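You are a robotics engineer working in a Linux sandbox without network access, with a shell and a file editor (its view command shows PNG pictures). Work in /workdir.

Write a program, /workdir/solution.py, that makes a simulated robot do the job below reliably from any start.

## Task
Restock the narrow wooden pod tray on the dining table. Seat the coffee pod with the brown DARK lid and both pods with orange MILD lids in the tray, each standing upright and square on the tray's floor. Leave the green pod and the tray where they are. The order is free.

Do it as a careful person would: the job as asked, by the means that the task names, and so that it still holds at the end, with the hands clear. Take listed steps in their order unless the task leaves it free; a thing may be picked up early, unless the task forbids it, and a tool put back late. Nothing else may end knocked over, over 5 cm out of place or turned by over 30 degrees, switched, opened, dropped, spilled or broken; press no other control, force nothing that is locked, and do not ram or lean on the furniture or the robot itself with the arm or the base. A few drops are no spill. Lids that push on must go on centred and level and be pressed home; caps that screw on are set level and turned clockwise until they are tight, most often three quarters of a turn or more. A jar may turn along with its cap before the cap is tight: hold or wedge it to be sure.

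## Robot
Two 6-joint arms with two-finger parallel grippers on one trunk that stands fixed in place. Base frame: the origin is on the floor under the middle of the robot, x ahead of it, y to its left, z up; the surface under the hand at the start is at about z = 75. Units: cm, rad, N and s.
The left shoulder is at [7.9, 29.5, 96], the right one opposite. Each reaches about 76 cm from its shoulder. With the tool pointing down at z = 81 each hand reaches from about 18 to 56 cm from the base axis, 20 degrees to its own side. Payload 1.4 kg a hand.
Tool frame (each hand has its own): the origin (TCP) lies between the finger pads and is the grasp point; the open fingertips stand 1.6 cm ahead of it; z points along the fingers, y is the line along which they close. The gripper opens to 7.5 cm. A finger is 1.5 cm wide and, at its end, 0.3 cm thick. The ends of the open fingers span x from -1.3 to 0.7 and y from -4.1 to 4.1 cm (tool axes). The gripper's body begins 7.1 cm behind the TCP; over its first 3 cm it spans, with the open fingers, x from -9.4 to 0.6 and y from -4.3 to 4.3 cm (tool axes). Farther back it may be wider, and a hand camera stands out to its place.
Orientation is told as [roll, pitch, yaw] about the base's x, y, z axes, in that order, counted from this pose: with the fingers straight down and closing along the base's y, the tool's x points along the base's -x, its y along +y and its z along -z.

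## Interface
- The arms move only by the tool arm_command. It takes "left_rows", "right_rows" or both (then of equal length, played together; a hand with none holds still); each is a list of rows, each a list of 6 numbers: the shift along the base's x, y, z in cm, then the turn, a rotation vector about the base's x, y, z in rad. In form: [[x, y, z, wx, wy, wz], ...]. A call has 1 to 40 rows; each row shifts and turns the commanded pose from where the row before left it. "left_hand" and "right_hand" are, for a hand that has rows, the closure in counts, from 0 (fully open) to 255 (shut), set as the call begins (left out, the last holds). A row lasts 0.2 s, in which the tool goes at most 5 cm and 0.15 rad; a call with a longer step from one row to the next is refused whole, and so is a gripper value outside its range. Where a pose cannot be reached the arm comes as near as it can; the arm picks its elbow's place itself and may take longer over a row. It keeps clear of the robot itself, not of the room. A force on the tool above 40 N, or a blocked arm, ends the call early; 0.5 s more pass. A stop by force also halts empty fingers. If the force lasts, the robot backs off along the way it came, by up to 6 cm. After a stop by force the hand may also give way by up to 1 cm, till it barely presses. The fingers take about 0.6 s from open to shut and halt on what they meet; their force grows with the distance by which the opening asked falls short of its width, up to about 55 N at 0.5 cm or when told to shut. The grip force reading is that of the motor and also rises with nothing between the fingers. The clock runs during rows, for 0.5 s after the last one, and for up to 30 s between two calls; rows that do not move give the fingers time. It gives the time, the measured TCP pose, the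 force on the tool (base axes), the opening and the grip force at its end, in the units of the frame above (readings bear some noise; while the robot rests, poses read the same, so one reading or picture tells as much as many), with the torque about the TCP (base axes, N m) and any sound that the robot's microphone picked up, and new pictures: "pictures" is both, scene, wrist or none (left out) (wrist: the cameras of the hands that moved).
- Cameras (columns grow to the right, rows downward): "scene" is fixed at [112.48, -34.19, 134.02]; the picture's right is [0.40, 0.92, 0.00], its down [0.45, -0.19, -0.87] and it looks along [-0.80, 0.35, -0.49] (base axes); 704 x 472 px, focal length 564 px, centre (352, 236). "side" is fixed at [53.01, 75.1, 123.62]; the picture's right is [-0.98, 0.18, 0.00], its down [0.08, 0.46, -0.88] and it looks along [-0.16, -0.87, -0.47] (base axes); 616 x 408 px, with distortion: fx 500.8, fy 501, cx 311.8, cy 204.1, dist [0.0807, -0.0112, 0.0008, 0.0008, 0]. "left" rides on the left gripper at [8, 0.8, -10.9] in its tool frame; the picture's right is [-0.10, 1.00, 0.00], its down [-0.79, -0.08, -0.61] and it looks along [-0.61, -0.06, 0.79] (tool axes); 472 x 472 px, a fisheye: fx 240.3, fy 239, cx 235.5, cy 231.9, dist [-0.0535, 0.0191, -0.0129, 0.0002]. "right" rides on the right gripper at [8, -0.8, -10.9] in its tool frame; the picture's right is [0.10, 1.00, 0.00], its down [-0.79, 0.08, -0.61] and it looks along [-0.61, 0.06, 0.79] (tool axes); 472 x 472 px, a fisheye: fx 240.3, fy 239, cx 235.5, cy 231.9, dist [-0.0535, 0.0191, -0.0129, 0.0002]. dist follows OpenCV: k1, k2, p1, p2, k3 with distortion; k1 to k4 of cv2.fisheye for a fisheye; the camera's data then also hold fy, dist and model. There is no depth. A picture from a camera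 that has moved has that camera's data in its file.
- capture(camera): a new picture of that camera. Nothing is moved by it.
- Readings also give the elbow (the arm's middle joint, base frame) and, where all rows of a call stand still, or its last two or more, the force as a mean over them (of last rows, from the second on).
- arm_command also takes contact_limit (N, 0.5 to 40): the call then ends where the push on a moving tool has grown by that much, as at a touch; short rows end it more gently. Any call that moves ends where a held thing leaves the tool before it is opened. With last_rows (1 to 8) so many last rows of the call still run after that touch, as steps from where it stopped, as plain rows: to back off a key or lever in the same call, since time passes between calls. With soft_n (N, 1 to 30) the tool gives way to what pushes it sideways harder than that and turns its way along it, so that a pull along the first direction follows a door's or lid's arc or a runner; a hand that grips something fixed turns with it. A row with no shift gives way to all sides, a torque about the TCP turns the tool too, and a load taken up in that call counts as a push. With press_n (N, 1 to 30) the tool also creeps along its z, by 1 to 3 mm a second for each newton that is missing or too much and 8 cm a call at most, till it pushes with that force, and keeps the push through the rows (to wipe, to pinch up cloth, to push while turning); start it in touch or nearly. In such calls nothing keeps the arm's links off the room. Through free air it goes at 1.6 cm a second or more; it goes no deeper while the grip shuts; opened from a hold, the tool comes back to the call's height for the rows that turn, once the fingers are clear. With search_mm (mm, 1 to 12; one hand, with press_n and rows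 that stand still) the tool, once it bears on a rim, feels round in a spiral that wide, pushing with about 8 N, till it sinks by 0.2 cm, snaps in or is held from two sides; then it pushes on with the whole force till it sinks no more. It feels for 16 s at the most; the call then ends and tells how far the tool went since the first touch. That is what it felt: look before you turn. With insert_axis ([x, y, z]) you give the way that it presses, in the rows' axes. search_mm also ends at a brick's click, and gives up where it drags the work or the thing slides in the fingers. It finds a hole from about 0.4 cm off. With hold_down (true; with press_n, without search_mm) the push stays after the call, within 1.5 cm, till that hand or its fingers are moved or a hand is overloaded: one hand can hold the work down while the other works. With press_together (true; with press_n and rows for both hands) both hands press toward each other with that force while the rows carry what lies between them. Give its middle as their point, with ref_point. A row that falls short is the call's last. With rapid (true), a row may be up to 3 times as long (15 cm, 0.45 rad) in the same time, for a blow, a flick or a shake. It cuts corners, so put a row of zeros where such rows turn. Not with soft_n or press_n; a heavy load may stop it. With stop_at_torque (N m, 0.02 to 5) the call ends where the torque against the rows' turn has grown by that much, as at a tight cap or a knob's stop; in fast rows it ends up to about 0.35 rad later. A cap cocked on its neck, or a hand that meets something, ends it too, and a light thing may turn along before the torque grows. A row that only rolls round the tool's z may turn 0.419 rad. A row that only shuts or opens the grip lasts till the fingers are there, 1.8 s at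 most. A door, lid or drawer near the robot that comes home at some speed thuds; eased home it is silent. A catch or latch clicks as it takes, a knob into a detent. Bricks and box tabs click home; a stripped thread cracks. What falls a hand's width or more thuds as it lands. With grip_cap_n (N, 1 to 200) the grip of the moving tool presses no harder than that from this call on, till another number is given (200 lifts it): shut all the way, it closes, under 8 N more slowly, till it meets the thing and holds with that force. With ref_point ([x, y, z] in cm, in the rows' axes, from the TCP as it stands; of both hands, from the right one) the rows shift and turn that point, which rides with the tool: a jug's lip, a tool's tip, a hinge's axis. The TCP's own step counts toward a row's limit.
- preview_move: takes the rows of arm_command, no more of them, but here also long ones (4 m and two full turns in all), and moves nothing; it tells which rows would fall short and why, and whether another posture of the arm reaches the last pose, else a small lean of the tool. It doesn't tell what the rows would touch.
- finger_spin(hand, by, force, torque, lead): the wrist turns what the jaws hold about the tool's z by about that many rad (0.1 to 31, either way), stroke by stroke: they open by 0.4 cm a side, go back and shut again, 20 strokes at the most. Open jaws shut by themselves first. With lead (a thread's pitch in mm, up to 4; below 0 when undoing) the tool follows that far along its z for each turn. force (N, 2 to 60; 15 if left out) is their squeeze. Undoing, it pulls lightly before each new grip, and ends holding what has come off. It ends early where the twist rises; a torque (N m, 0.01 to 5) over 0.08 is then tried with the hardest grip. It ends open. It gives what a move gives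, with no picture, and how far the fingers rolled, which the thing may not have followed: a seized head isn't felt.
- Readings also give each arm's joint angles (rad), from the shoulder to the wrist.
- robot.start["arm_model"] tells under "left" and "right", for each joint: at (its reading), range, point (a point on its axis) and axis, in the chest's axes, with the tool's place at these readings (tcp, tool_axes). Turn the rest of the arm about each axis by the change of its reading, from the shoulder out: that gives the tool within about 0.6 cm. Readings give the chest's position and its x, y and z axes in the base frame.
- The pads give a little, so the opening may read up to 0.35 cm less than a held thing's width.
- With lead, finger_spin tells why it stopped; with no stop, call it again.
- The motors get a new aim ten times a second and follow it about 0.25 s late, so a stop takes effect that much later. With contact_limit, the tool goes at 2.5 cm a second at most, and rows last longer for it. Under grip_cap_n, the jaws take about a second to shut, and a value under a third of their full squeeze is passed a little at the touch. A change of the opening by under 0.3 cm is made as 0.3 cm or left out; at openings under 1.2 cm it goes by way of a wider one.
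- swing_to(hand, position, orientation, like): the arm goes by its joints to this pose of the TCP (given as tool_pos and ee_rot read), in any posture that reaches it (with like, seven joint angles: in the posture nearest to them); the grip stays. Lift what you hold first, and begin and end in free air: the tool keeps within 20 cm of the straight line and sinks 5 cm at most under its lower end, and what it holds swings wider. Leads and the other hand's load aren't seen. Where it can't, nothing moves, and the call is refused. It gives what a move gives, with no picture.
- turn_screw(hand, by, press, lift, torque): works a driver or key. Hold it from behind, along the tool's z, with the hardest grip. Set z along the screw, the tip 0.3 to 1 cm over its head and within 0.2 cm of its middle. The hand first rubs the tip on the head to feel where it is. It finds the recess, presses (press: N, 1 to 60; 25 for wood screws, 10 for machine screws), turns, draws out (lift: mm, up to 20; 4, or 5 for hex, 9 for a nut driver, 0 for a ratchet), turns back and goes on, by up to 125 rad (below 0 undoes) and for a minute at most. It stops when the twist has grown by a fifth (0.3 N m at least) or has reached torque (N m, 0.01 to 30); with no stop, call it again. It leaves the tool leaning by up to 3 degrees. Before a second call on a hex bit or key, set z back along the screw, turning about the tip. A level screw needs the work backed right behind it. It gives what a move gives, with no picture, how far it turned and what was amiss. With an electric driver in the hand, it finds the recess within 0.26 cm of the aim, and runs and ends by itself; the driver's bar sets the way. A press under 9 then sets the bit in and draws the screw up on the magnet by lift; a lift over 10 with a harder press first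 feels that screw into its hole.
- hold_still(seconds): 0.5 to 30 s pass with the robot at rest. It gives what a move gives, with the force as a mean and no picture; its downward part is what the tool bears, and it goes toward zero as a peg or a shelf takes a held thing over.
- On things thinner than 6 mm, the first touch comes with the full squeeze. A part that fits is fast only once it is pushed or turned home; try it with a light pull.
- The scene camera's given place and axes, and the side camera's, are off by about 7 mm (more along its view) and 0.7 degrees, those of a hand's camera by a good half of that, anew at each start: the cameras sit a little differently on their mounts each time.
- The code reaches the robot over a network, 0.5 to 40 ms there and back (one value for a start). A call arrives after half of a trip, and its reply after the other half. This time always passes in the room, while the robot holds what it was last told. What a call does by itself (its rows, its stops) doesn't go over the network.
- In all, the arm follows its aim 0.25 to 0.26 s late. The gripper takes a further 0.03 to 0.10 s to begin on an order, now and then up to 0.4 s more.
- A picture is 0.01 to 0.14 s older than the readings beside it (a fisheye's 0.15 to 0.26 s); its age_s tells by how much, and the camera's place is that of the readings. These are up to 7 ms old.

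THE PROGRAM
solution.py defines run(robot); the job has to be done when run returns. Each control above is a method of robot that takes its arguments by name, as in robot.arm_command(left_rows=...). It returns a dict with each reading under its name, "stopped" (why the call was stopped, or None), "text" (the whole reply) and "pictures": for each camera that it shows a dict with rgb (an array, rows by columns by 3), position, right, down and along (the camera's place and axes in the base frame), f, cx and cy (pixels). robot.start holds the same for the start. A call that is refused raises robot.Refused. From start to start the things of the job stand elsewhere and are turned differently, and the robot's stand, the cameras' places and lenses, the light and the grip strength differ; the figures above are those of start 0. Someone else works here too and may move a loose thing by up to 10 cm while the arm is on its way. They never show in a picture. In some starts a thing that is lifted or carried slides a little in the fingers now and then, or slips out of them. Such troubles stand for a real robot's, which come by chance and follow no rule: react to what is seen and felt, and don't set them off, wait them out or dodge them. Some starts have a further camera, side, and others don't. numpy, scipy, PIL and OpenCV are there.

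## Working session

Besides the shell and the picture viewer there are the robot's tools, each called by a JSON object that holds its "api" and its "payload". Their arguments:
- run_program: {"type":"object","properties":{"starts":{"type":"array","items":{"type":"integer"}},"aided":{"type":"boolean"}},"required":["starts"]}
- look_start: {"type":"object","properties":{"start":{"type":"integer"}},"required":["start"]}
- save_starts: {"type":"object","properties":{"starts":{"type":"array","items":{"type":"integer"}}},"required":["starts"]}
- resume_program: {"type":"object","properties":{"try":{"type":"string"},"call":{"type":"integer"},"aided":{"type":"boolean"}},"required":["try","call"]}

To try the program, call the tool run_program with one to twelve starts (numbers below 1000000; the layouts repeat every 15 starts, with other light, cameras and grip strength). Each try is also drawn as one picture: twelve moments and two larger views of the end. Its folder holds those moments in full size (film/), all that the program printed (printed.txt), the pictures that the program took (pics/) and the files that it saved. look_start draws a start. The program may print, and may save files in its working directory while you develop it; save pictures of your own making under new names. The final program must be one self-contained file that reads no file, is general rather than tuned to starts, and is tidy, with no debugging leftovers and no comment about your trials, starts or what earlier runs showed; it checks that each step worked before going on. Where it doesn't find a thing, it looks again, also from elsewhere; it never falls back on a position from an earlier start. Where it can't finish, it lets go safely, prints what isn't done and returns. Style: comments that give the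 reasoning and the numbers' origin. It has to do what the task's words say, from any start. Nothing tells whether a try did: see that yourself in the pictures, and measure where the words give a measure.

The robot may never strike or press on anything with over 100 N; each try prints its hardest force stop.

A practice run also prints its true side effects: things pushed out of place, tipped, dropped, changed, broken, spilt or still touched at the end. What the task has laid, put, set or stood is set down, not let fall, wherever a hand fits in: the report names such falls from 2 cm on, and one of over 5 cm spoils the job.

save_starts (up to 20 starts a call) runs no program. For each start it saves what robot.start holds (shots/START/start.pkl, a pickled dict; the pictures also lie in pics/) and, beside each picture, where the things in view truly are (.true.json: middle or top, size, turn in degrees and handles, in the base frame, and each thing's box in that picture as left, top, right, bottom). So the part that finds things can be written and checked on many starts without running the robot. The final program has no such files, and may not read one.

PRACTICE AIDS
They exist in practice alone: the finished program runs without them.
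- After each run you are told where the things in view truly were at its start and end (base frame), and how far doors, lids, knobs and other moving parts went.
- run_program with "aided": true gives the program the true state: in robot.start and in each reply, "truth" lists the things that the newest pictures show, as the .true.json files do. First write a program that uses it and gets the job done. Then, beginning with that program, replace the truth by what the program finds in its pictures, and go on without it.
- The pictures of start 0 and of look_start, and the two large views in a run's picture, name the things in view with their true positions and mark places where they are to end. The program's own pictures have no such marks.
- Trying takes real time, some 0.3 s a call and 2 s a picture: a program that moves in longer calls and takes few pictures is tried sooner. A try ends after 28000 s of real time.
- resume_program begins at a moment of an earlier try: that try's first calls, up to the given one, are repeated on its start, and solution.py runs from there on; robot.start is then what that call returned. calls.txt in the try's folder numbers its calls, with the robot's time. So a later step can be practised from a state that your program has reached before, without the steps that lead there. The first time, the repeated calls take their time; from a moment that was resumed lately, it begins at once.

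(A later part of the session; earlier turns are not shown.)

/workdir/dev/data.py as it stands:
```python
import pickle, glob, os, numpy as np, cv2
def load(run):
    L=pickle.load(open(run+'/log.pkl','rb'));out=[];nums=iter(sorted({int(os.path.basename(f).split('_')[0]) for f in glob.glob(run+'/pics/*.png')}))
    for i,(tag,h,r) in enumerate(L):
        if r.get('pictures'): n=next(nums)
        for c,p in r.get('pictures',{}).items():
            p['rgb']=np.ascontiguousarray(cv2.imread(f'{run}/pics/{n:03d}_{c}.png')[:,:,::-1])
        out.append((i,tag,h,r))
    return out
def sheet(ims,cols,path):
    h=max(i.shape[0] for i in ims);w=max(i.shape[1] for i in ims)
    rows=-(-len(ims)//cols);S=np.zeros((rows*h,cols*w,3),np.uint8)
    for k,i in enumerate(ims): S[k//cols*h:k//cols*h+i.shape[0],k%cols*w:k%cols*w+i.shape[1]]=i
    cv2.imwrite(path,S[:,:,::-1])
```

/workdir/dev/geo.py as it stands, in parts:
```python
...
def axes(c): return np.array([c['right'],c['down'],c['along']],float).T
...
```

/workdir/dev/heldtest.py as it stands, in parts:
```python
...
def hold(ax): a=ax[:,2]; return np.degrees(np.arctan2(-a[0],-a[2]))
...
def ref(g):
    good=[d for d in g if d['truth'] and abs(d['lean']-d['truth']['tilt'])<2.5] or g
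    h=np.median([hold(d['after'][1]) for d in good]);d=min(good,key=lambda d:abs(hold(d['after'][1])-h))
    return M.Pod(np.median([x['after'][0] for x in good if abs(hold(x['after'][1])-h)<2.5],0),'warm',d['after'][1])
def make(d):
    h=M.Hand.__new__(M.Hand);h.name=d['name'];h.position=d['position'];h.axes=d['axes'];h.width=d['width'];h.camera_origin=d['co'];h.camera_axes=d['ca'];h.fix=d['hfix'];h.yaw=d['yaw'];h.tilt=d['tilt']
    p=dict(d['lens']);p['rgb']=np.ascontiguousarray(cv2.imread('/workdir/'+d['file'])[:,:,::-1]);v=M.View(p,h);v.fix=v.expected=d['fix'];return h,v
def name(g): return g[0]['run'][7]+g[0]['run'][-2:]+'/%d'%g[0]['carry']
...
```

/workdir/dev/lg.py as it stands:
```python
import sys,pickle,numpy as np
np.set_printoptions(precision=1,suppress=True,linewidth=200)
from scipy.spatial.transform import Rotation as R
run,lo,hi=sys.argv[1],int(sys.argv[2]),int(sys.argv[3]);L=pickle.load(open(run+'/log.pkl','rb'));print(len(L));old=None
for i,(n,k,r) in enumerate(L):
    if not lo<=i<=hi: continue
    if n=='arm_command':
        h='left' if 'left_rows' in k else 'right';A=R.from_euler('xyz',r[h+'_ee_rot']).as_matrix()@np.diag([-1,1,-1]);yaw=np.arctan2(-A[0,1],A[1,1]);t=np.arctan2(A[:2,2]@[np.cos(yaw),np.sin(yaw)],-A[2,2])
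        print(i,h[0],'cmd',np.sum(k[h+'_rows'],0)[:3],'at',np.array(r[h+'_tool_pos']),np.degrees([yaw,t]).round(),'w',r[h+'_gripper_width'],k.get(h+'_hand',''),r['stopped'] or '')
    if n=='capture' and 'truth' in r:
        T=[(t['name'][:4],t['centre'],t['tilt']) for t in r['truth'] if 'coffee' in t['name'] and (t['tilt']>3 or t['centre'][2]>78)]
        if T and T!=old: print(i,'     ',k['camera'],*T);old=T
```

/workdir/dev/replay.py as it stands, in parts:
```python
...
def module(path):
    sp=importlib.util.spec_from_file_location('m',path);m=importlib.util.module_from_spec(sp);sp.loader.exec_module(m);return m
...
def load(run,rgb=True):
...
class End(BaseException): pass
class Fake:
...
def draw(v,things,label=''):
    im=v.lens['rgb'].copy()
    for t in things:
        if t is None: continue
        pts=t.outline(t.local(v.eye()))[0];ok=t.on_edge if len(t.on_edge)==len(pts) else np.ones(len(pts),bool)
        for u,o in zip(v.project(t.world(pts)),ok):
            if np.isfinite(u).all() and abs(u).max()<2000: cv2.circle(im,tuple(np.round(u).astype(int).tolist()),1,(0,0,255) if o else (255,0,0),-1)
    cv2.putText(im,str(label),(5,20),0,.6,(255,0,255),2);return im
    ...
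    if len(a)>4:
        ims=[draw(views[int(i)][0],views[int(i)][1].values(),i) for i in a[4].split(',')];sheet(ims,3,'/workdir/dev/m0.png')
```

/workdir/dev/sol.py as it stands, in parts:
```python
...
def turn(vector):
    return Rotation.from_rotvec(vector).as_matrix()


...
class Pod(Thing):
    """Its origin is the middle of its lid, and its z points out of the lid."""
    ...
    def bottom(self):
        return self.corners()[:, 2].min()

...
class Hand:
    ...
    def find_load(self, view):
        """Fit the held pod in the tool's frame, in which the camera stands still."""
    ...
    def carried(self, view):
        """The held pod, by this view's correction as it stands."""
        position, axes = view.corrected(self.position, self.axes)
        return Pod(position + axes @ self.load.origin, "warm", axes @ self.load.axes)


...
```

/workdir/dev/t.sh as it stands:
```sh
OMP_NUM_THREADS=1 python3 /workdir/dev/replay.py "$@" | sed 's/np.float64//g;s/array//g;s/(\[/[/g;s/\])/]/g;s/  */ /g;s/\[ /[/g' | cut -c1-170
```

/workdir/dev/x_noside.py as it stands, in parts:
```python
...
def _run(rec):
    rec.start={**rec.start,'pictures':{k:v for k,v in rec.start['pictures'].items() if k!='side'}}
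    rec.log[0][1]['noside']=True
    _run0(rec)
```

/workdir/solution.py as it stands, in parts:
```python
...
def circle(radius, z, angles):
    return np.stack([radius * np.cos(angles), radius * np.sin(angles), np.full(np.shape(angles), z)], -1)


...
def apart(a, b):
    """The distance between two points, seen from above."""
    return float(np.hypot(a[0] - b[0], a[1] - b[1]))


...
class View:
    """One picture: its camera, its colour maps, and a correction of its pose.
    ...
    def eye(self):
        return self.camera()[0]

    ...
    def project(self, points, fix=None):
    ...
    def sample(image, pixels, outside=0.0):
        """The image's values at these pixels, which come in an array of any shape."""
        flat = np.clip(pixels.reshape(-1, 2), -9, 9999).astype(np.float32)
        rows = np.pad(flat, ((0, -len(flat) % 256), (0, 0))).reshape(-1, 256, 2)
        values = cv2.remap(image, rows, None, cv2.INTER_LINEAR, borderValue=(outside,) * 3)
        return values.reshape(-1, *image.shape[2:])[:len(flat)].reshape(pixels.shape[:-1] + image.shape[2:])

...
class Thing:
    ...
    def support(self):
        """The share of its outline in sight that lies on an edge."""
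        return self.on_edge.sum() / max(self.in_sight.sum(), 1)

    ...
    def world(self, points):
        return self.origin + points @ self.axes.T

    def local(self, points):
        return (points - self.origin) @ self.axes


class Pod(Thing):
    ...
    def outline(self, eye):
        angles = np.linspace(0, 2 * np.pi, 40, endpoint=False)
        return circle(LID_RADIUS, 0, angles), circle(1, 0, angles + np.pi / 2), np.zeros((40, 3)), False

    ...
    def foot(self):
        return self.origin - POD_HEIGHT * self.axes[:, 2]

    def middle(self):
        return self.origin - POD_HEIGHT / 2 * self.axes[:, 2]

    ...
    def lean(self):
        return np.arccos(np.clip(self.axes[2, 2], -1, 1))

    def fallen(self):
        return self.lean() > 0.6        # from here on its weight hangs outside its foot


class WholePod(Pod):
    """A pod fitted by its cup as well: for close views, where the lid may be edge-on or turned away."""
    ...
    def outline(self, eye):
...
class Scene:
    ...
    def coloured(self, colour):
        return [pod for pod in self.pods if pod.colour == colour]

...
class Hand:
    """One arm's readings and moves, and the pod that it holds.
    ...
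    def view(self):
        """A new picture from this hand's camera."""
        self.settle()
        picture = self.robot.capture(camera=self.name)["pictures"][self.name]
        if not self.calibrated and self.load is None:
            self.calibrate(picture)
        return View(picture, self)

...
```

```bash
cd /workdir; python3 - <<'E'
import pickle,glob,numpy as np
for f in sorted(glob.glob('runs/*/log.pkl')):
    if f<'runs/006': continue
    L=pickle.load(open(f,'rb'))
    if len(L[0])!=3: continue
    out=[];cur=None;t0=0
    for i,(n,k,r) in enumerate(L[:460]):
        if 'refused' in r or n not in('arm_command','hold_still'): 
            t0=r.get('clock',t0);continue
        if n=='arm_command':
            h='left' if 'left_rows' in k else 'right'
            if h+'_hand' in k:
                if cur and cur[0]==h:
                    W=np.array(cur[1]);out.append(f"{W[0,1]:.1f}N/{np.median(W[:,1]):.1f}:{W[0,0]:.2f}"+(f">{W[:,0].min():.2f}" if W[0,0]-W[:,0].min()>.05 else ''));cur=None
                if k[h+'_hand']==255 and r[h+'_gripper_width']>1: cur=(h,[])
        if cur: cur[1].append((r[cur[0]+'_gripper_width'],r[cur[0]+'_gripper_force']))
    print(f[5:-8],*out)
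E
```

```text
006_start19 10.0N/10.4:4.41 8.9N/8.9:4.41 12.5N/12.6:4.35
006_start23 11.1N/11.2:4.41 9.5N/9.5:4.38 10.3N/10.4:4.38
006_start25 10.4N/10.5:4.40 10.7N/11.1:4.40 14.4N/14.4:4.42
006_start28 10.7N/10.7:4.42 13.9N/13.4:4.39 9.0N/9.0:4.39
007_start30 11.4N/11.4:4.43 10.8N/11.1:4.40 11.4N/11.4:4.43
007_start31 15.0N/14.1:4.40 9.7N/9.9:4.41 11.3N/11.2:4.40
007_start32 10.2N/10.3:4.39 11.3N/11.1:4.39 10.9N/10.9:4.43
007_start33 12.8N/12.7:4.39 11.0N/10.5:4.40 8.9N/9.0:4.40
007_start35 13.2N/13.0:4.39 12.9N/12.8:4.37 11.0N/9.6:4.42
007_start36 11.4N/10.1:4.42 10.5N/10.0:4.40 12.7N/12.9:4.40
007_start37 10.8N/10.5:4.42 11.4N/11.1:4.42 8.7N/8.0:4.42
007_start39 10.5N/10.6:4.42 13.3N/12.0:4.42 11.7N/9.1:4.44>4.37
007_start40 9.5N/9.6:4.37 12.7N/12.9:4.41 10.4N/10.3:4.37
007_start41 11.2N/11.2:4.40 10.1N/9.9:4.40 11.6N/11.6:4.40
007_start42 13.8N/13.9:4.40 11.1N/11.4:4.42 12.3N/7.5:4.42
007_start44 11.3N/10.7:4.41 9.4N/9.7:4.39 10.7N/10.1:4.41>2.01
009_start44 10.8N/9.3:4.43 9.5N/10.1:4.41 10.3N/10.1:4.41
011_start45 11.0N/11.1:4.40 13.4N/8.0:4.40 11.4N/10.9:4.40
011_start47 13.7N/13.0:4.38 10.4N/10.1:4.39 9.8N/9.8:4.37
011_start49 12.4N/12.6:4.40 9.9N/9.3:4.40 10.5N/11.3:4.43
011_start51 12.8N/12.1:4.41 12.3N/12.3:4.41 9.8N/10.1:4.37
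011_start52 10.9N/10.9:4.41 9.7N/9.8:4.41
011_start54 11.0N/10.9:4.42 10.6N/10.4:4.40 11.2N/10.6:4.41
012_start32 10.9N/10.9:4.39 10.4N/10.3:4.39 10.3N/10.9:4.39
012_start35 13.8N/13.6:4.42 8.6N/7.9:4.39 10.8N/10.6:4.39
012_start36 10.7N/7.5:4.40 10.5N/10.8:4.40 10.7N/10.6:4.40
012_start40 12.0N/11.5:4.41 12.0N/11.8:4.41 10.7N/10.9:4.41
013_start30 11.0N/5.5:4.40>0.00 11.0N/10.8:4.40 11.4N/11.6:4.43 11.0N/5.1:4.40>0.00 10.7N/11.2:4.50 13.2N/13.5:4.46
013_start31 14.9N/7.1:4.40>0.00 11.6N/11.8:4.40 11.8N/11.8:4.41 9.6N/4.9:4.40>0.00 12.0N/8.8:4.49>4.42
013_start33 10.3N/5.2:4.40>0.00 11.5N/11.5:4.49 12.7N/12.7:4.39 10.1N/5.1:4.40>0.00 11.9N/11.7:4.40
013_start39 10.6N/5.3:4.42>0.00 10.5N/10.6:4.42 12.4N/13.0:4.42 12.3N/10.7:4.46 10.4N/5.2:4.42>0.00 12.1N/10.6:4.49
014_start30 11.4N/11.4:4.50
015_start30 11.8N/11.7:4.43>0.00 12.0N/11.9:4.43 11.0N/11.0:4.40>0.00 13.7N/13.9:4.50 10.7N/10.1:4.40>0.00 11.0N/11.0:4.40
015_start31 14.1N/13.7:4.40>0.00 11.4N/5.7:4.80>0.00 11.5N/11.1:4.40
017_start72 11.0N/11.0:4.40 10.8N/10.9:4.40 11.4N/11.7:4.40
017_start73 12.6N/7.7:4.42 12.0N/10.6:4.42 11.0N/9.9:4.39
017_start74 9.0N/8.9:4.40 10.3N/9.9:4.40 12.7N/11.7:4.40
017_start75 11.6N/11.4:4.41 10.5N/9.9:4.41>4.25 12.0N/12.8:4.41 12.7N/12.6:4.49 7.6N/3.9:4.52>2.57 7.2N/3.6:4.49>2.73
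017_start77 10.5N/10.7:4.40 14.0N/13.1:4.40 10.9N/11.0:4.40
017_start79 11.4N/10.1:4.40 10.7N/10.0:4.40 13.6N/12.1:4.40
017_start80 11.2N/11.3:4.42 10.9N/10.7:4.40 14.0N/13.9:4.38
017_start81 10.8N/10.8:4.41 10.1N/10.1:4.41 12.1N/12.5:4.41
017_start82 10.2N/10.2:4.40 13.1N/13.2:4.40 10.6N/10.6:4.40
017_start83 10.9N/6.7:4.39>4.32 11.1N/11.3:4.39 12.0N/9.4:4.39>4.22
017_start84 10.8N/10.8:4.41 11.2N/10.8:4.41 10.4N/10.6:4.41
017_start86 10.6N/10.6:4.38 11.4N/10.5:4.40 12.2N/8.9:4.38
```

```bash
cd /workdir; cat > /tmp/w.py <<'E'
import sys;sys.path.insert(0,'/workdir/dev')
from replay import *
run='runs/017_start75'
M=module(run+'/solution.py');L=load(run);rb=Fake(L);M.print=lambda *a:print(rb.i,*a)
w0=M.weigh;wf=M.with_fallen;res=[]
def weigh(*a):
    r=w0(*a);res.append(r);return r
def with_fallen(known,scenes,count):
    res.clear();print(rb.i,'standing',[p.origin[:2] for p in known.coloured('warm')],[round(p.weight,1) for p in known.coloured('warm')])
    for s in scenes: print('     ',s.view.origin.round(),s.tray is not None,[(p.colour[0],p.origin[:2].round(1).tolist()) for p in s.pods])
    o=wf(known,scenes,count)
    print('  ',[(round(float(e),2),p.middle()[:2].round(1).tolist(),round(np.degrees(p.lean()))) for e,p in sorted(res,key=lambda x:-x[0])[:7]],'->',[p.middle()[:2] for p in o.pods],flush=True)
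    if rb.i>170: raise End('x')
    return o
M.weigh=weigh;M.with_fallen=with_fallen
try: M._run(rb)
except End as e: print('END',e)
E
OMP_NUM_THREADS=1 python3 /tmp/w.py | sed 's/np.float64//g;s/array//g' | cut -c1-260; sh dev/t.sh runs/017_start75 113 150 | grep -v " cmd \|fit " | cut -c1-200
```

```text
147 Setback: the pod is not where it was
177 standing [([40.13, 22.04]), ([36.74,  6.53])] [(61.5), (46.7)]
      [ 27. -22. 109.] True [('w', [33.8, 7.0]), ('w', [36.4, 23.1])]
      [ 14. -33. 100.] True [('g', [57.4, -7.5])]
      [ 27.  22. 110.] True [('w', [41.3, 22.2]), ('w', [38.1, 6.8])]
      [ 34.  19. 108.] True [('w', [40.8, 21.1]), ('w', [37.7, 5.7])]
      [ 42. -43. 109.] True [('w', [33.1, 5.5]), ('w', [35.5, 21.7]), ('g', [58.1, -9.8])]
      [ 42.  44. 109.] True [('w', [42.3, 21.1]), ('w', [39.1, 5.4])]
      [ 23.  42. 107.] True [('w', [39.5, 5.5]), ('w', [42.4, 21.7])]
      [ 23. -41. 107.] True [('w', [32.5, 6.8]), ('w', [34.8, 22.2])]
      [ 34. -19. 108.] True [('w', [37.6, 21.6]), ('w', [35.2, 5.7]), ('g', [60.0, -9.5])]
      [ 84.  34. 156.] True [('w', [41.5, 22.2]), ('w', [37.4, 6.9]), ('g', [60.2, -11.1])]
   [(2.89, [40.0, 22.1], 0), (2.73, [40.0, 22.1], 0), (2.67, [40.0, 22.1], 0), (2.2, [40.0, 22.0], 0), (2.1, [36.7, 6.5], 0), (2.03, [36.7, 6.5], 0), (1.76, [36.7, 6.5], 0)] -> [([40.03, 22.11]), ([36.68,  6.48]), ([51.07,  0.88]), ([ 60.48, -10.33])]
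END x
114 TRUE tray moved ([44.9, 2.5], -26.0) [45. 2.7] -24.0
119 look 114 fix [-0.1 -0.14 -0.03] tray ([45.02, 3.4 ], 156, (1.0)) w[41.54 22.3 ] w[37.44 7.07] g[60.19 -10.84]
119 look 116 fix [1.75 -1.18 -0.11] tray ([44.95, 2.18], 160, (0.97)) g[60.99 -11.38]
119 look 119 fix [0.53 -0.46 0.27] tray ([40.73, 4.13], 163, (0.92)) w[32.52 6.66] w[34.82 22.23]
123 look 121 fix [-0.23 -0.16 -0.01] tray ([45.02, 3.2 ], 156, (1.0)) w[41.56 22.14] w[37.44 6.88] g[60.17 -11.09]
123 look 123 fix [-0.07 0.28 0.07] tray ([47.44, 2.51], 160, (0.82)) w[42.42 21.68] w[39.44 5.48]
127 look 126 fix [0.53 -0.45 0.07] tray ([45.71, 2.52], 160, (0.98)) w[40.78 21.18] w[37.66 5.72]
127 look 127 fix [-0.23 -0.1 -0.02] tray ([44.94, 3.2 ], 156, (1.0)) w[41.48 22.13] w[37.43 6.87] g[60.1 -11.1]
130 look 130 fix [0.55 -0.39 0.1 ] tray ([46.38, 3.82], 161, (0.98)) w[41.32 22.26] w[38.17 6.82]
133 look 133 fix [0.24 -0.85 0.04] tray ([47.32, 2.44], 160, (1.0)) w[42.34 21.18] w[39.24 5.51]
138 look 137 fix [-0.21 -1.13 0.15] tray ([43.43, 3.16], 163, (0.98)) w[35.24 5.72] w[37.63 21.57] g[60.07 -9.52]
138 look 138 fix [-0.18 -0.15 -0.03] tray ([45.04, 3.28], 156, (1.0)) w[41.56 22.2 ] w[37.47 6.95] g[60.19 -11. ]
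141 look 141 fix [-1.1 -0.32 0.23] tray ([41.71, 4.11], 162, (0.92)) w[36.38 23.02] w[33.77 6.92]
144 look 144 fix [0.25 -1.04 0.33] tray ([41.24, 3.1 ], 163, (1.0)) w[33.02 5.75] w[35.57 21.75] w[19.68 -35.23] g[58.06 -9.74]
144 plan ('right', (3.0), [20.85, -34.06, 79.6 ], [44.82, 2.82, 80.1 ], [-15., 5., 30., 15.])
147 look 147 fix [0.37 -0.25 0.26] tray ([41.01, 5.86], 162, (0.85)) g[57.51 -7.48]
147 PRINT Setback: the pod is not where it was
END log ends
```

```bash
cd /workdir; cat > dev/tring.py <<'E'
import sys,os,glob;sys.path.insert(0,'/workdir/dev')
from replay import *
out=[];ims=[]
for run in sys.argv[2:]:
    M=module(run+'/solution.py');L=load(run);rb=Fake(L);M.print=lambda *a:None
    look0=M.look;init0=M.View.__init__
    def init(s,*a,**k): init0(s,*a,**k);s.call=rb.i
    M.View.__init__=init
    def look(v,*a,**k):
        s=look0(v,*a,**k)
        T=[np.array(t['centre']) for n,kw,r in L[max(0,v.call-8):v.call+8] for t in r.get('truth',[]) if 'coffee' in t['name']]
        for p in s.pods:
            if p.fallen(): continue
            ring=v.project(p.foot()+M.circle(5.5,0,np.linspace(0,2*np.pi,24,endpoint=False)))
            sh=1-v.sample(v.hidden,ring,1.0);tb=v.sample(v.maps['table'],ring)
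            d=min([M.apart(p.origin,t) for t in T]+[99])
            out.append((d,(tb*sh).mean(),sh.mean(),run[-2:],v.call,p.origin[:2].round(1).tolist()))
            if d>9: ims.append(draw(v,[p],f'{run[-2:]} {v.call}'))
        return s
    M.look=look
    try: M._run(rb)
    except End as e: pass
print(len(out),'far',[(round(o[0]),round(float(o[1]),2),round(float(o[2]),2),*o[3:]) for o in out if o[0]>9])
print('low',[(round(float(o[1]),2),round(float(o[2]),2),*o[3:]) for o in sorted([o for o in out if o[0]<=9],key=lambda o:o[1])[:8]])
if ims: sheet(ims[:6],3,sys.argv[1])
E
(OMP_NUM_THREADS=1 python3 dev/tring.py dev/m0.png runs/017_start{75,72,73,74} > /tmp/a.txt 2>&1 &  OMP_NUM_THREADS=1 python3 dev/tring.py dev/m1.png runs/017_start{77,79,80,81,82,84,86} > /tmp/b.txt 2>&1; wait); cat /tmp/a.txt /tmp/b.txt
```

```text
443 far [(45, 0.37, 0.57, '75', 144, [19.7, -35.2])]
low [(0.0, 0.0, '75', 200, [61.2, -11.1]), (0.12, 0.58, '74', 66, [53.1, 0.1]), (0.15, 0.61, '75', 242, [45.7, 2.8]), (0.16, 0.62, '75', 317, [45.8, 2.7]), (0.16, 0.67, '74', 57, [52.5, 0.3]), (0.17, 1.0, '72', 179, [40.8, -5.4]), (0.17, 0.71, '74', 173, [51.9, -0.2]), (0.18, 1.0, '72', 174, [40.8, -5.4])]
454 far []
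low [(0.0, 0.0, '77', 27, [60.0, -26.4]), (0.02, 0.54, '80', 114, [54.7, -6.9]), (0.08, 0.54, '77', 169, [49.8, -5.3]), (0.1, 1.0, '82', 54, [61.8, 22.1]), (0.1, 0.62, '82', 153, [58.0, 17.3]), (0.11, 0.67, '81', 94, [56.0, 14.2]), (0.12, 0.58, '82', 101, [58.6, 21.5]), (0.12, 1.0, '82', 102, [61.6, 22.0])]
```

```bash
cd /workdir; python3 - <<'E'
import pickle,glob,numpy as np
E=[]
for f in sorted(glob.glob('runs/*/log.pkl')):
    if f<'runs/006': continue
    L=pickle.load(open(f,'rb'))
    if len(L[0])!=3: continue
    for i,(n,k,r) in enumerate(L[:460]):
        if n=='arm_command' and 'refused' not in r:
            h='left' if 'left_rows' in k else 'right'
            if k.get(h+'_hand',255)<255 and len(k[h+'_rows'])==3: E.append((round(r[h+'_gripper_width']-7.5*(1-k[h+'_hand']/255),2),k[h+'_hand'],f[5:-8],i))
E.sort();print(len(E),E[:9],E[-2:])
E
python3 dev/lg.py runs/017_start77 134 166 | cut -c1-150; sh dev/t.sh runs/017_start77 136 161 | awk '!/fit WholePod \[-/ || !s[$1]++' | grep -v "look\b\| cmd "
```

```text
285 [(-1.56, 0, '017_start83', 158), (-0.3, 44, '017_start83', 155), (-0.28, 44, '017_start75', 111), (-0.06, 44, '006_start19', 124), (-0.06, 44, '013_start33', 216), (-0.05, 0, '006_start19', 126), (-0.05, 0, '013_start33', 217), (-0.05, 0, '013_start39', 419), (-0.05, 0, '017_start75', 401)] [(0.05, 44, '013_start39', 417), (0.05, 44, '015_start30', 303)]
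175
134       right ('dark', [45.7, -19.2, 86.0], 1)
135 r cmd [ 9.9 12.7 -0. ] at [56.  -7.  87.7] [37. 36.] w 4.4  
137       right ('dark', [56.1, -6.8, 87.0], 2)
139 r cmd [1.6 3.2 0.3] at [57.6 -3.6 88. ] [39. 36.] w 4.4  
141       right ('dark', [57.7, -3.4, 87.3], 1)
142 r cmd [ 0.1 -0.1 -5.9] at [57.9 -3.6 82.6] [37. 35.] w 4.4  
144       right ('dark', [57.9, -3.4, 81.8], 1)
145 r cmd [ 0.8  0.6 -0.2] at [58.5 -3.2 81.9] [37. 35.] w 4.4  
147       right ('dark', [58.6, -3.0, 81.1], 1)
148 r cmd [ 0.1  0.1 -1.3] at [58.8 -3.  81.1] [37. 35.] w 4.4  
150       right ('dark', [58.9, -2.9, 80.3], 1)
151 r cmd [-0.2 -0.1 -1.9] at [58.7 -3.  79.2] [37. 36.] w 4.4  
153       right ('dark', [58.7, -2.9, 78.5], 1)
154 r cmd [ 0.   0.  -0.5] at [58.6 -3.  78.6] [38. 35.] w 4.4  
157 r cmd [ 0.   0.  -0.5] at [58.7 -3.  78.5] [38. 36.] w 4.4  
160 r cmd [0.  0.  0.2] at [58.7 -3.  78.5] [38. 36.] w 4.4  
161 r cmd [0. 0. 0.] at [58.7 -2.9 78.5] [38. 35.] w 6.2 44 
162 r cmd [0.  0.  9.1] at [58.1 -3.2 85.4] [38. 33.] w 6.2  
163 r cmd [0. 0. 0.] at [58.1 -3.2 85.5] [38. 33.] w 7.5 0 
137 fit WholePod [-0.69 0.02 -0.58] sup 0.56 n 28 lean 143 fix [0. 0. 0.]
137 plan ('right', (0.6), [56.15, -6.83, 89.33], [57.66, -3.86, 80.1 ], [-150., -40., 38., 35.])
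137 fit Tray [49.91 -4.63 75. ] sup 1.00 n 47 lean 0 fix [-0.68 -3.6 0.76]
138 fit WholePod [-0.74 0.02 -0.49] sup 0.52 n 26 lean 142 fix [0. 0. 0.]
138 fit Tray [49.98 -4.64 75. ] sup 1.00 n 48 lean 0 fix [-0.66 -3.85 0.76]
141 fit WholePod [-0.72 0.01 -0.51] sup 0.51 n 25 lean 142 fix [0. 0. 0.]
141 fit Tray [49.99 -4.62 75. ] sup 0.95 n 41 lean 0 fix [-0.87 -4.08 0.83]
144 fit WholePod [-0.7 0.01 -0.57] sup 0.61 n 30 lean 141 fix [0. 0. 0.]
144 fit Tray [50.02 -4.6 75. ] sup 1.00 n 31 lean 0 fix [-0.76 -4.21 0.79]
147 fit WholePod [-0.91 0.04 -0.66] sup 0.71 n 24 lean 125 fix [0. 0. 0.]
147 fit Tray [50.01 -4.52 75. ] sup 1.00 n 28 lean 0 fix [-0.79 -4.28 0.76]
150 fit WholePod [-0.91 0.06 -0.67] sup 0.74 n 25 lean 125 fix [0. 0. 0.]
150 fit Tray [49.99 -4.54 75. ] sup 1.00 n 26 lean 0 fix [-0.85 -4.32 0.76]
153 fit Tray [49.99 -4.53 75. ] sup 1.00 n 25 lean 0 fix [-0.83 -4.31 0.74]
156 fit Tray [50. -4.55 75. ] sup 1.00 n 24 lean 0 fix [-0.9 -4.35 0.74]
159 fit Tray [49.98 -4.58 75. ] sup 1.00 n 24 lean 0 fix [-0.98 -4.39 0.75]
```

```bash
cd /workdir; cat > dev/tload.py <<'E'
import sys,os,glob,copy;sys.path.insert(0,'/workdir/dev')
from replay import *
run=sys.argv[1];calls=list(map(int,sys.argv[2].split(',')))
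M=module(os.environ.get('CODE') or run+'/solution.py');L=load(run);rb=Fake(L);M.print=lambda *a:None
fl=M.Hand.find_load;m0=M.match;ims=[];sc=[]
def match(v,p,r):
    o=m0(v,p,r);sc.append((p,o[0]));return o
M.match=match
def find(h,v):
    sc.clear();o=fl(h,v)
    if rb.i in calls:
        print(rb.i,[(p.origin[[0,2]].round(1).tolist(),round(180-np.degrees(p.lean())),round(float(p.support()),2),int(p.in_sight.sum()),round(float(s),2)) for p,s in sc])
        w=copy.copy(v);w.origin,w.axes=h.camera_origin,h.camera_axes;w.fix=np.zeros(3)
        im=cv2.resize(v.lens['rgb'][120:300,150:330],None,fx=2.6,fy=2.6,interpolation=cv2.INTER_CUBIC)
        q=M.WholePod(o.origin,'warm',o.axes);pts=q.outline(q.local(w.eye()))[0];ok=o.on_edge if len(o.on_edge)==len(pts) else np.ones(len(pts),bool)
        for u,k in zip((w.project(q.world(pts))-[149.5,119.5])*2.6,ok): cv2.circle(im,tuple(np.round(u).astype(int).tolist()),2,(0,0,255) if k else (255,0,0),-1)
        cv2.putText(im,str(rb.i),(5,20),0,.6,(255,0,255),2);ims.append(im)
    if rb.i>=max(calls): raise End()
    return o
M.Hand.find_load=find
try: M._run(rb)
except End: pass
sheet(ims,3,'/workdir/dev/m0.png')
E
OMP_NUM_THREADS=1 python3 dev/tload.py runs/017_start77 134,137,141,144,147,150; cat dev/heldset.py | head -50; cat dev/heldtest2.py | head -50
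```

```text
134 [([-0.6, -0.7], 38, 0.74, 50, 0.49), ([-0.2, -0.4], 53, 0.32, 37, 0.11), ([-0.2, -0.5], 24, 0.65, 51, 0.16), ([-0.1, 0.3], 35, 0.17, 54, -0.25), ([-0.0, -0.3], 52, 0.31, 39, 0.11), ([-0.0, -0.5], 21, 0.58, 53, 0.2), ([-0.6, -1.1], 38, 0.24, 46, 0.37), ([-0.8, -1.3], 55, 0.73, 33, 0.16), ([-0.6, -1.4], 25, 0.35, 48, 0.17)]
137 [([-0.7, -0.6], 37, 0.56, 50, 0.1), ([-0.9, -0.8], 54, 0.56, 34, 0.09), ([-0.3, -0.5], 26, 0.49, 51, -0.02), ([-0.2, 0.2], 37, 0.15, 53, -0.26), ([-0.3, -0.0], 55, 0.43, 37, 0.01), ([-0.1, 0.0], 22, 0.43, 53, -0.16), ([-0.7, -0.7], 39, 0.74, 35, 0.07), ([-0.8, -1.0], 53, 0.48, 33, 0.15), ([-0.7, -1.2], 25, 0.16, 44, -0.07)]
141 [([-0.7, -0.5], 38, 0.51, 49, 0.0), ([-0.9, -0.7], 55, 0.73, 33, 0.1), ([-0.4, -0.5], 28, 0.47, 51, -0.09), ([-0.8, -0.4], 39, 0.5, 50, 0.01), ([-0.0, -0.1], 59, 0.36, 36, -0.05), ([-0.3, -0.1], 23, 0.42, 53, -0.11), ([-0.7, -0.7], 40, 0.94, 34, 0.23), ([-0.8, -1.0], 55, 0.48, 33, 0.14), ([-1.2, -1.4], 23, 0.04, 47, -0.11)]
144 [([-0.7, -0.6], 39, 0.61, 49, 0.15), ([-0.9, -0.7], 56, 0.76, 33, 0.2), ([-0.4, -0.5], 28, 0.54, 50, -0.01), ([-0.8, -0.4], 39, 0.64, 50, 0.15), ([-0.4, 0.1], 55, 0.35, 37, -0.08), ([-0.3, -0.2], 24, 0.46, 52, -0.01), ([-1.2, -1.6], 39, 0.41, 32, 0.04), ([-1.0, -1.5], 59, 0.48, 31, -0.0), ([-1.1, -1.4], 25, 0.09, 45, -0.19)]
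147 [([-0.9, -0.7], 55, 0.71, 34, 0.22), ([-0.8, -0.9], 78, 0.55, 33, 0.11), ([-0.7, -0.5], 39, 0.58, 50, 0.2), ([-0.5, 0.1], 54, 0.3, 37, 0.08), ([-0.7, 0.1], 73, 0.41, 34, 0.11), ([-0.8, -0.3], 40, 0.56, 52, 0.21), ([-1.2, -1.5], 59, 0.58, 31, -0.01), ([-1.2, -1.0], 70, 0.48, 33, 0.03), ([-1.4, -1.6], 38, 0.3, 33, 0.06)]
150 [([-0.9, -0.7], 55, 0.74, 34, 0.19), ([-1.0, -1.0], 75, 0.52, 33, 0.02), ([-0.7, -0.5], 39, 0.6, 50, 0.15), ([-1.1, 0.1], 50, 0.57, 37, 0.22), ([-0.7, 0.1], 72, 0.56, 36, 0.15), ([-0.8, -0.2], 37, 0.52, 52, 0.15), ([-1.4, -1.4], 56, 0.53, 30, -0.02), ([-1.1, -1.1], 71, 0.52, 33, 0.04), ([-1.4, -1.6], 37, 0.3, 33, 0.09)]
"""collect the views of held pods, with the truth, from aided runs"""
import sys,glob,pickle,copy;sys.path.insert(0,'/workdir/dev')
import numpy as np
from replay import *
for run in sys.argv[1:]:
    M=module(run+'/solution.py');L=load(run);rb=Fake(L);out=[];hp0=M.Hand.held_pod;carry=[0];last=[None]
    def hp(h,v):
        before=h.load;fix=v.fix.copy()
        if h.load is not last[0]: carry[0]+=1
        p=hp0(h,v);last[0]=h.load
        r=L[rb.i][2];T=[t for t in r.get('truth',[]) if 'coffee' in t['name']]
        t=min(T,key=lambda t:np.linalg.norm(t['centre']-h.position)) if T else None
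        if t and np.linalg.norm(t['centre']-h.position)>6: t=None
        out.append(dict(run=run,i=rb.i,carry=carry[0],name=h.name,file=v.lens['file'],lens={k:x for k,x in v.lens.items() if k!='rgb'},position=h.position,axes=h.axes,width=h.width,yaw=h.yaw,tilt=h.tilt,
            co=h.camera_origin,ca=h.camera_axes,hfix=h.fix,fix=fix,before=(before.origin,before.axes),after=(h.load.origin,h.load.axes),truth=t,lean=np.degrees(p.lean())))
        return p
    M.Hand.held_pod=hp;M.print=lambda *a:None
    try: M._run(rb)
    except End as e: print('END',e)
    pickle.dump(out,open(run+'/held.pkl','wb'));print(run,len(out),flush=True)
from heldtest import *
import copy,time
from multiprocessing import Pool
UP,turn,fit=M.UP,M.turn,M.fit
E=lambda k,d:float(os.environ.get(k,d))
def old(h,v): h.held_pod(v)
def new(self,view):
    if self.carried(view).bottom()<M.TABLE_Z+M.TRAY_SIZE[2]+.5: return
    own=copy.copy(view);own.origin,own.axes=self.camera_origin,self.camera_axes;own.fix=own.expected=own.doubt=np.zeros(3)
    down=-self.axes[2];best=(E('MIN',.55),self.load)
    for drop,swing in itertools.product((0,.9,-.9),(0,.3,-.3)):
        pod=M.WholePod(self.load.origin+drop*down,'warm',turn([0,swing,0])@self.load.axes,(E('DX',.3),E('DY',.08),E('DZ',.4),E('DR',.02),E('DS',.08),E('DR',.02)))
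        fit(own,[pod],(.8,.5,.3,.2,.15) if E('WIDE',1) else (.5,.3,.2,.15),view.fingers)
        moved=np.linalg.norm(pod.origin-self.load.origin)+np.linalg.norm(pod.foot()-self.load.foot())
        score=E('WS',1)*pod.support()+E('WM',0)*M.match(own,pod,.1)[0]-E('PEN',.15)*min(moved,1)
        if E('N',0): score+=E('N',0)*pod.on_edge.sum()
        if score>best[0]: best=(score,pod)
        if best[0]>E('OK',.8): break
    self.load=best[1]
def one(a):
    g,mode=a;R=ref(g);load=M.Pod(g[0]['before'][0],'warm',g[0]['before'][1]);errs=[]
    rng=np.random.default_rng(g[0]['i']+mode)
    for n,d in enumerate(g):
        h,v=make(d)
        if mode and n==1: load=M.Pod(load.origin+rng.uniform(.3,1.5)*h.axes[2],'warm',turn([0,rng.uniform(-.3,.3),0])@load.axes)
        h.load=load;globals()[sys.argv[1]](h,v);load=h.load
        errs.append((hold(load.axes)-hold(R.axes),np.linalg.norm(load.foot()-R.foot())))
    return name(g),hold(R.axes),np.array(errs)
if __name__=='__main__':
  with Pool(2) as p:
    for mode in (0,1):
        res=p.map(one,[(g,mode) for g in C if len(g)>3]);A=np.vstack([r[2][1:] for r in res])
        print('mode',mode,'n',len(A),'hold>5:',(abs(A[:,0])>5).sum(),'>10:',(abs(A[:,0])>10).sum(),'foot>.4:',(A[:,1]>.4).sum(),'>.8:',(A[:,1]>.8).sum(),'median',np.median(abs(A),0).round(2))
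        for n,h,e in res:
            if (abs(e[1:,0])>5).any() or (e[1:,1]>.6).any(): print('   ',n,round(h),' '.join('%.0f'%x for x in e[:,0]),'|',' '.join('%.1f'%x for x in e[:,1]))
```

View /workdir/dev/m0.png

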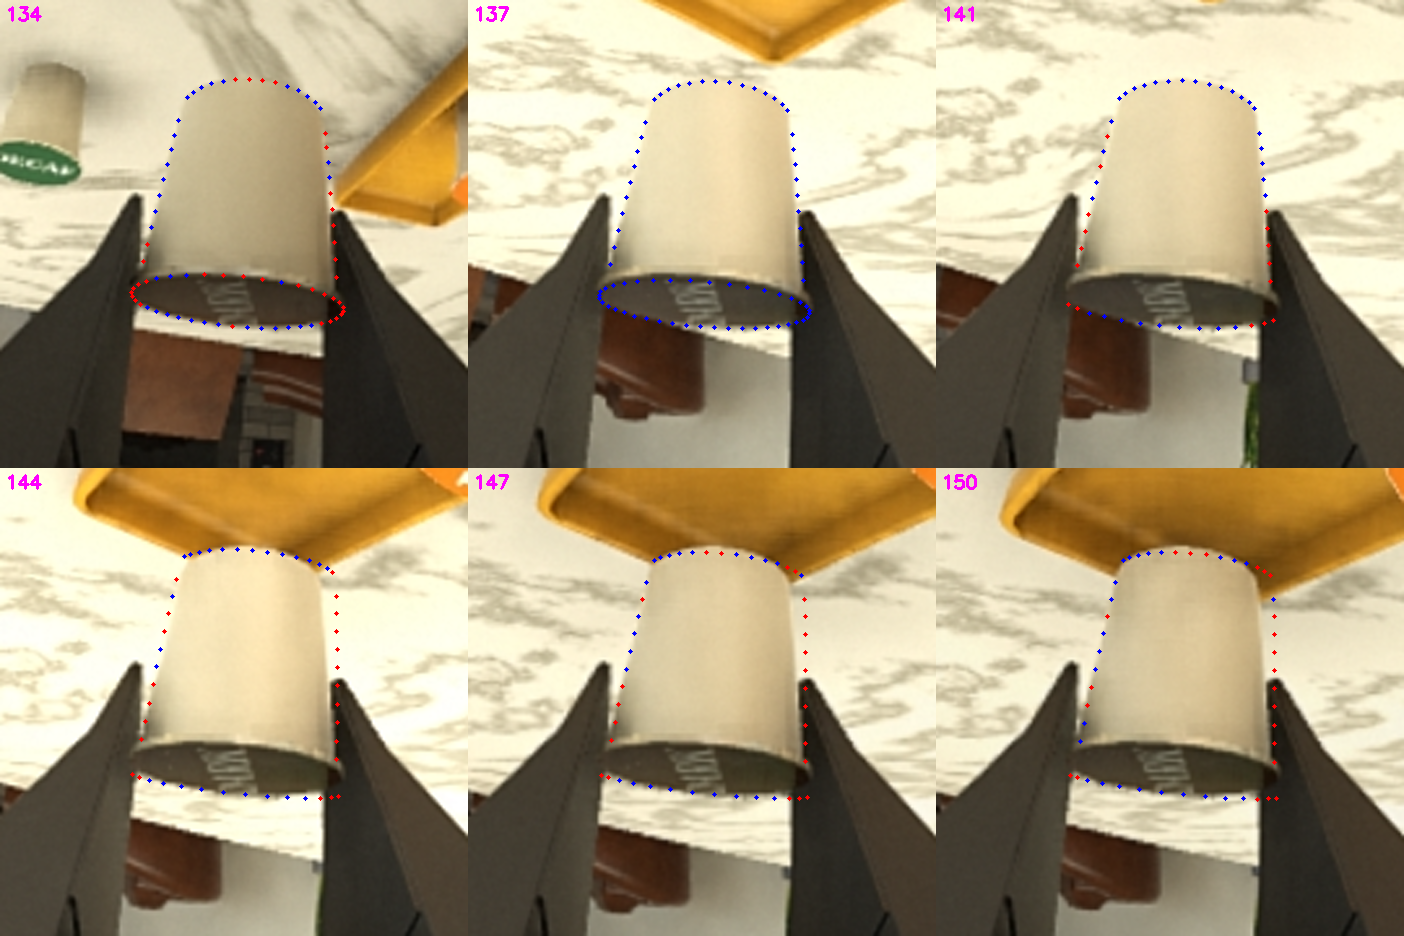

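```bash
cd /workdir; cat dev/heldtest.py | head -40; ls runs/*/held.pkl
```

```text
import sys,pickle,glob,itertools,os;sys.path.insert(0,'/workdir/dev')
import numpy as np,cv2
from replay import module,draw,sheet
M=module('/workdir/dev/sol.py')
D=[d for f in sorted(glob.glob('/workdir/runs/*/held.pkl')) for d in pickle.load(open(f,'rb'))]
def hold(ax): a=ax[:,2]; return np.degrees(np.arctan2(-a[0],-a[2]))
C=[list(g) for k,g in itertools.groupby(D,lambda d:(d['run'],d['carry']))]
def ref(g):
    good=[d for d in g if d['truth'] and abs(d['lean']-d['truth']['tilt'])<2.5] or g
    h=np.median([hold(d['after'][1]) for d in good]);d=min(good,key=lambda d:abs(hold(d['after'][1])-h))
    return M.Pod(np.median([x['after'][0] for x in good if abs(hold(x['after'][1])-h)<2.5],0),'warm',d['after'][1])
def make(d):
    h=M.Hand.__new__(M.Hand);h.name=d['name'];h.position=d['position'];h.axes=d['axes'];h.width=d['width'];h.camera_origin=d['co'];h.camera_axes=d['ca'];h.fix=d['hfix'];h.yaw=d['yaw'];h.tilt=d['tilt']
    p=dict(d['lens']);p['rgb']=np.ascontiguousarray(cv2.imread('/workdir/'+d['file'])[:,:,::-1]);v=M.View(p,h);v.fix=v.expected=d['fix'];return h,v
def name(g): return g[0]['run'][7]+g[0]['run'][-2:]+'/%d'%g[0]['carry']
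if __name__=='__main__':
    ims=[]
    for key in sys.argv[1:]:
        n,i=key.split(':');g=next(g for g in C if name(g)==n);d=g[int(i)];h,v=make(d);im=v.lens['rgb'].copy();im=cv2.resize(im,None,fx=3,fy=3,interpolation=cv2.INTER_CUBIC)
        for load,col in ((ref(g),(0,255,0)),(M.Pod(d['after'][0],'warm',d['after'][1]),(255,0,0))):
            h.load=load;p=h.carried(v);p=M.WholePod(p.origin,'warm',p.axes)
            for u in M.outline_pixels(v,p)[1]: cv2.circle(im,tuple(np.round(u*3+1).astype(int).tolist()),1,col,-1)
        im=im[330:830,480:950].copy();cv2.putText(im,key,(5,20),0,.6,(255,0,255),2);ims.append(im)
    sheet(ims,4,'/workdir/dev/m0.png')
runs/007_start30/held.pkl
runs/007_start31/held.pkl
runs/007_start32/held.pkl
runs/007_start33/held.pkl
runs/007_start35/held.pkl
runs/007_start36/held.pkl
runs/007_start37/held.pkl
runs/007_start39/held.pkl
runs/007_start40/held.pkl
runs/007_start41/held.pkl
runs/007_start42/held.pkl
runs/007_start44/held.pkl
runs/009_start44/held.pkl
```

```bash
cd /workdir; rm runs/00*/held.pkl; (OMP_NUM_THREADS=1 python3 dev/heldset.py runs/017_start{75,72,73,74} runs/015_start30 > /tmp/a.txt 2>&1 &  OMP_NUM_THREADS=1 python3 dev/heldset.py runs/017_start{77,79,80,81,82,83,84,86} > /tmp/b.txt 2>&1; wait); cat /tmp/a.txt /tmp/b.txt | tail -20; cat dev/edit.py
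```

```text
    Job(robot).run()
    ~~~~~~~~~~~~~~^^
  File "/workdir/runs/015_start30/solution.py", line 1503, in run
    if not self.step(giving_up=count >= 34):
           ~~~~~~~~~^^^^^^^^^^^^^^^^^^^^^^^
  File "/workdir/runs/015_start30/solution.py", line 1483, in step
    (self.put_back if giving_up or self.setbacks > 2 else self.put)(hand)
    ~~~~~~~~~~~~~~~~~~~~~~~~~~~~~~~~~~~~~~~~~~~~~~~~~~~~~~~~~~~~~~~^^^^^^
  File "/workdir/runs/015_start30/solution.py", line 1556, in _slip
    rng=np.random.default_rng(int(abs(raw.start['left_tool_pos'][0])*1000)+key)
                                      ^^^^^^^^^
AttributeError: 'function' object has no attribute 'start'
runs/017_start77 28
runs/017_start79 26
runs/017_start80 27
runs/017_start81 26
runs/017_start82 27
runs/017_start83 28
runs/017_start84 28
runs/017_start86 30
P={k:f'/workdir/dev/parts/{v}.py' for k,v in dict(D='10_head',V='20_view',T='30_things',S='35_scene',H='40_hand',P='50_plan',J='60_job',F='37_fallen').items()}
def sub(k,a,b):
    s=open(P[k]).read();assert s.count(a)==1,(k,a,s.count(a));open(P[k],'w').write(s.replace(a,b))
def between(k,a,z,b):
    """replace from a up to (not including) z; z None = to the end"""
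    s=open(P[k]).read();assert s.count(a)==1,(k,a,s.count(a));i=s.index(a);j=len(s) if z is None else s.index(z,i+1);open(P[k],'w').write(s[:i]+b+s[j:])
```

```bash
cd /workdir; ls runs/*/held.pkl | wc -l; cat > dev/heldtest3.py <<'E'
"""in-hand fit on logged views: as logged (mode 0) and from a wrong belief (mode 1), with the code in CODE"""
import heldtest
from heldtest import *
from multiprocessing import Pool
if os.environ.get('CODE'): heldtest.M=M=module(os.environ['CODE'])
SLID=('775/2','783/1','783/3')
def one(a):
    g,mode=a;R=ref(g);load=M.Pod(g[0]['before'][0],'warm',g[0]['before'][1]);errs=[]
    rng=np.random.default_rng(g[0]['i']+mode)
    for n,d in enumerate(g):
        h,v=make(d)
        if mode and n==1: load=M.Pod(load.origin+rng.choice([-1,1])*rng.uniform(.3,1.3)*h.axes[2],'warm',M.turn([0,rng.uniform(-.3,.3)*(mode>1),0])@load.axes)
        h.load=load
        if d['after'][0] is not d['before'][0] and not np.allclose(d['after'][0],d['before'][0]) or h.carried(v).bottom()>77.5: h.load=h.find_load(v)
        load=h.load
        errs.append((hold(load.axes)-hold(R.axes),np.linalg.norm(load.foot()-R.foot()),load.origin[2]))
    return name(g),hold(R.axes),np.array(errs)
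if __name__=='__main__':
  with Pool(2) as p:
    for mode in map(int,sys.argv[1]):
        res=p.map(one,[(g,mode) for g in C if len(g)>3]);A=np.vstack([r[2][1:] for r in res if r[0] not in SLID])
        print('mode',mode,'n',len(A),'hold>5:',(abs(A[:,0])>5).sum(),'>10:',(abs(A[:,0])>10).sum(),'foot>.4:',(A[:,1]>.4).sum(),'>.8:',(A[:,1]>.8).sum(),'median',np.median(abs(A[:,:2]),0).round(2))
        for n,h,e in res:
            if n in SLID: print('   slid',n,' '.join('%.0f'%x for x in e[:7,0]),'| z',' '.join('%.1f'%x for x in e[:7,2]))
            elif (abs(e[1:,0])>5).any() or (e[1:,1]>.6).any(): print('   ',n,round(h),' '.join('%.0f'%x for x in e[:7,0]),'|',' '.join('%.1f'%x for x in e[:7,1]))
E
time OMP_NUM_THREADS=1 python3 dev/heldtest3.py 012
```

```text
12
mode 0 n 280 hold>5: 7 >10: 7 foot>.4: 7 >.8: 7 median [0.   0.01]
   slid 775/2 4 0 -0 -0 0 0 0 | z -0.7 -1.6 -1.7 -1.7 -1.7 -1.7 -1.7
    777/3 39 -1 0 1 1 17 16 16 | 0.1 0.0 0.1 0.1 1.3 1.2 1.2
   slid 783/1 2 1 1 1 0 -0 -0 | z -0.8 -1.2 -1.2 -1.2 -1.4 -1.4 -1.4
    783/2 41 -1 -1 -1 -2 15 0 0 | 0.2 0.1 0.2 0.2 1.1 0.1 0.0
   slid 783/3 -1 0 1 1 0 0 0 | z -1.5 -1.4 -1.3 -1.2 -1.8 -1.9 -1.9
mode 1 n 280 hold>5: 7 >10: 7 foot>.4: 9 >.8: 7 median [0.01 0.01]
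   slid 775/2 4 0 -0 -0 0 0 0 | z -0.7 -1.7 -1.7 -1.7 -1.7 -1.7 -1.7
    777/3 39 -1 -1 -1 15 15 15 15 | 0.1 0.6 0.6 1.2 1.3 1.3 1.3
   slid 783/1 2 2 1 1 0 -0 -0 | z -0.8 -1.2 -1.1 -1.2 -1.4 -1.4 -1.4
   slid 783/3 -1 0 1 1 0 -0 -0 | z -1.5 -1.5 -1.4 -1.2 -1.8 -1.9 -1.9
mode 2 n 280 hold>5: 7 >10: 7 foot>.4: 7 >.8: 7 median [0.02 0.01]
   slid 775/2 4 0 -0 -0 -0 -0 -0 | z -0.7 -1.6 -1.7 -1.7 -1.7 -1.7 -1.7
    777/3 39 -1 1 2 2 18 16 16 | 0.1 0.0 0.1 0.2 1.3 1.2 1.2
   slid 783/1 2 2 2 2 0 -0 -0 | z -0.8 -1.1 -1.0 -1.0 -1.4 -1.4 -1.4
    783/2 41 -1 0 -1 -2 15 1 0 | 0.2 0.0 0.1 0.2 1.1 0.1 0.0
   slid 783/3 -1 -0 1 1 0 0 0 | z -1.5 -1.5 -1.4 -1.2 -1.8 -1.9 -1.9
real	0m47.943s
user	1m29.585s
sys	0m2.390s
```

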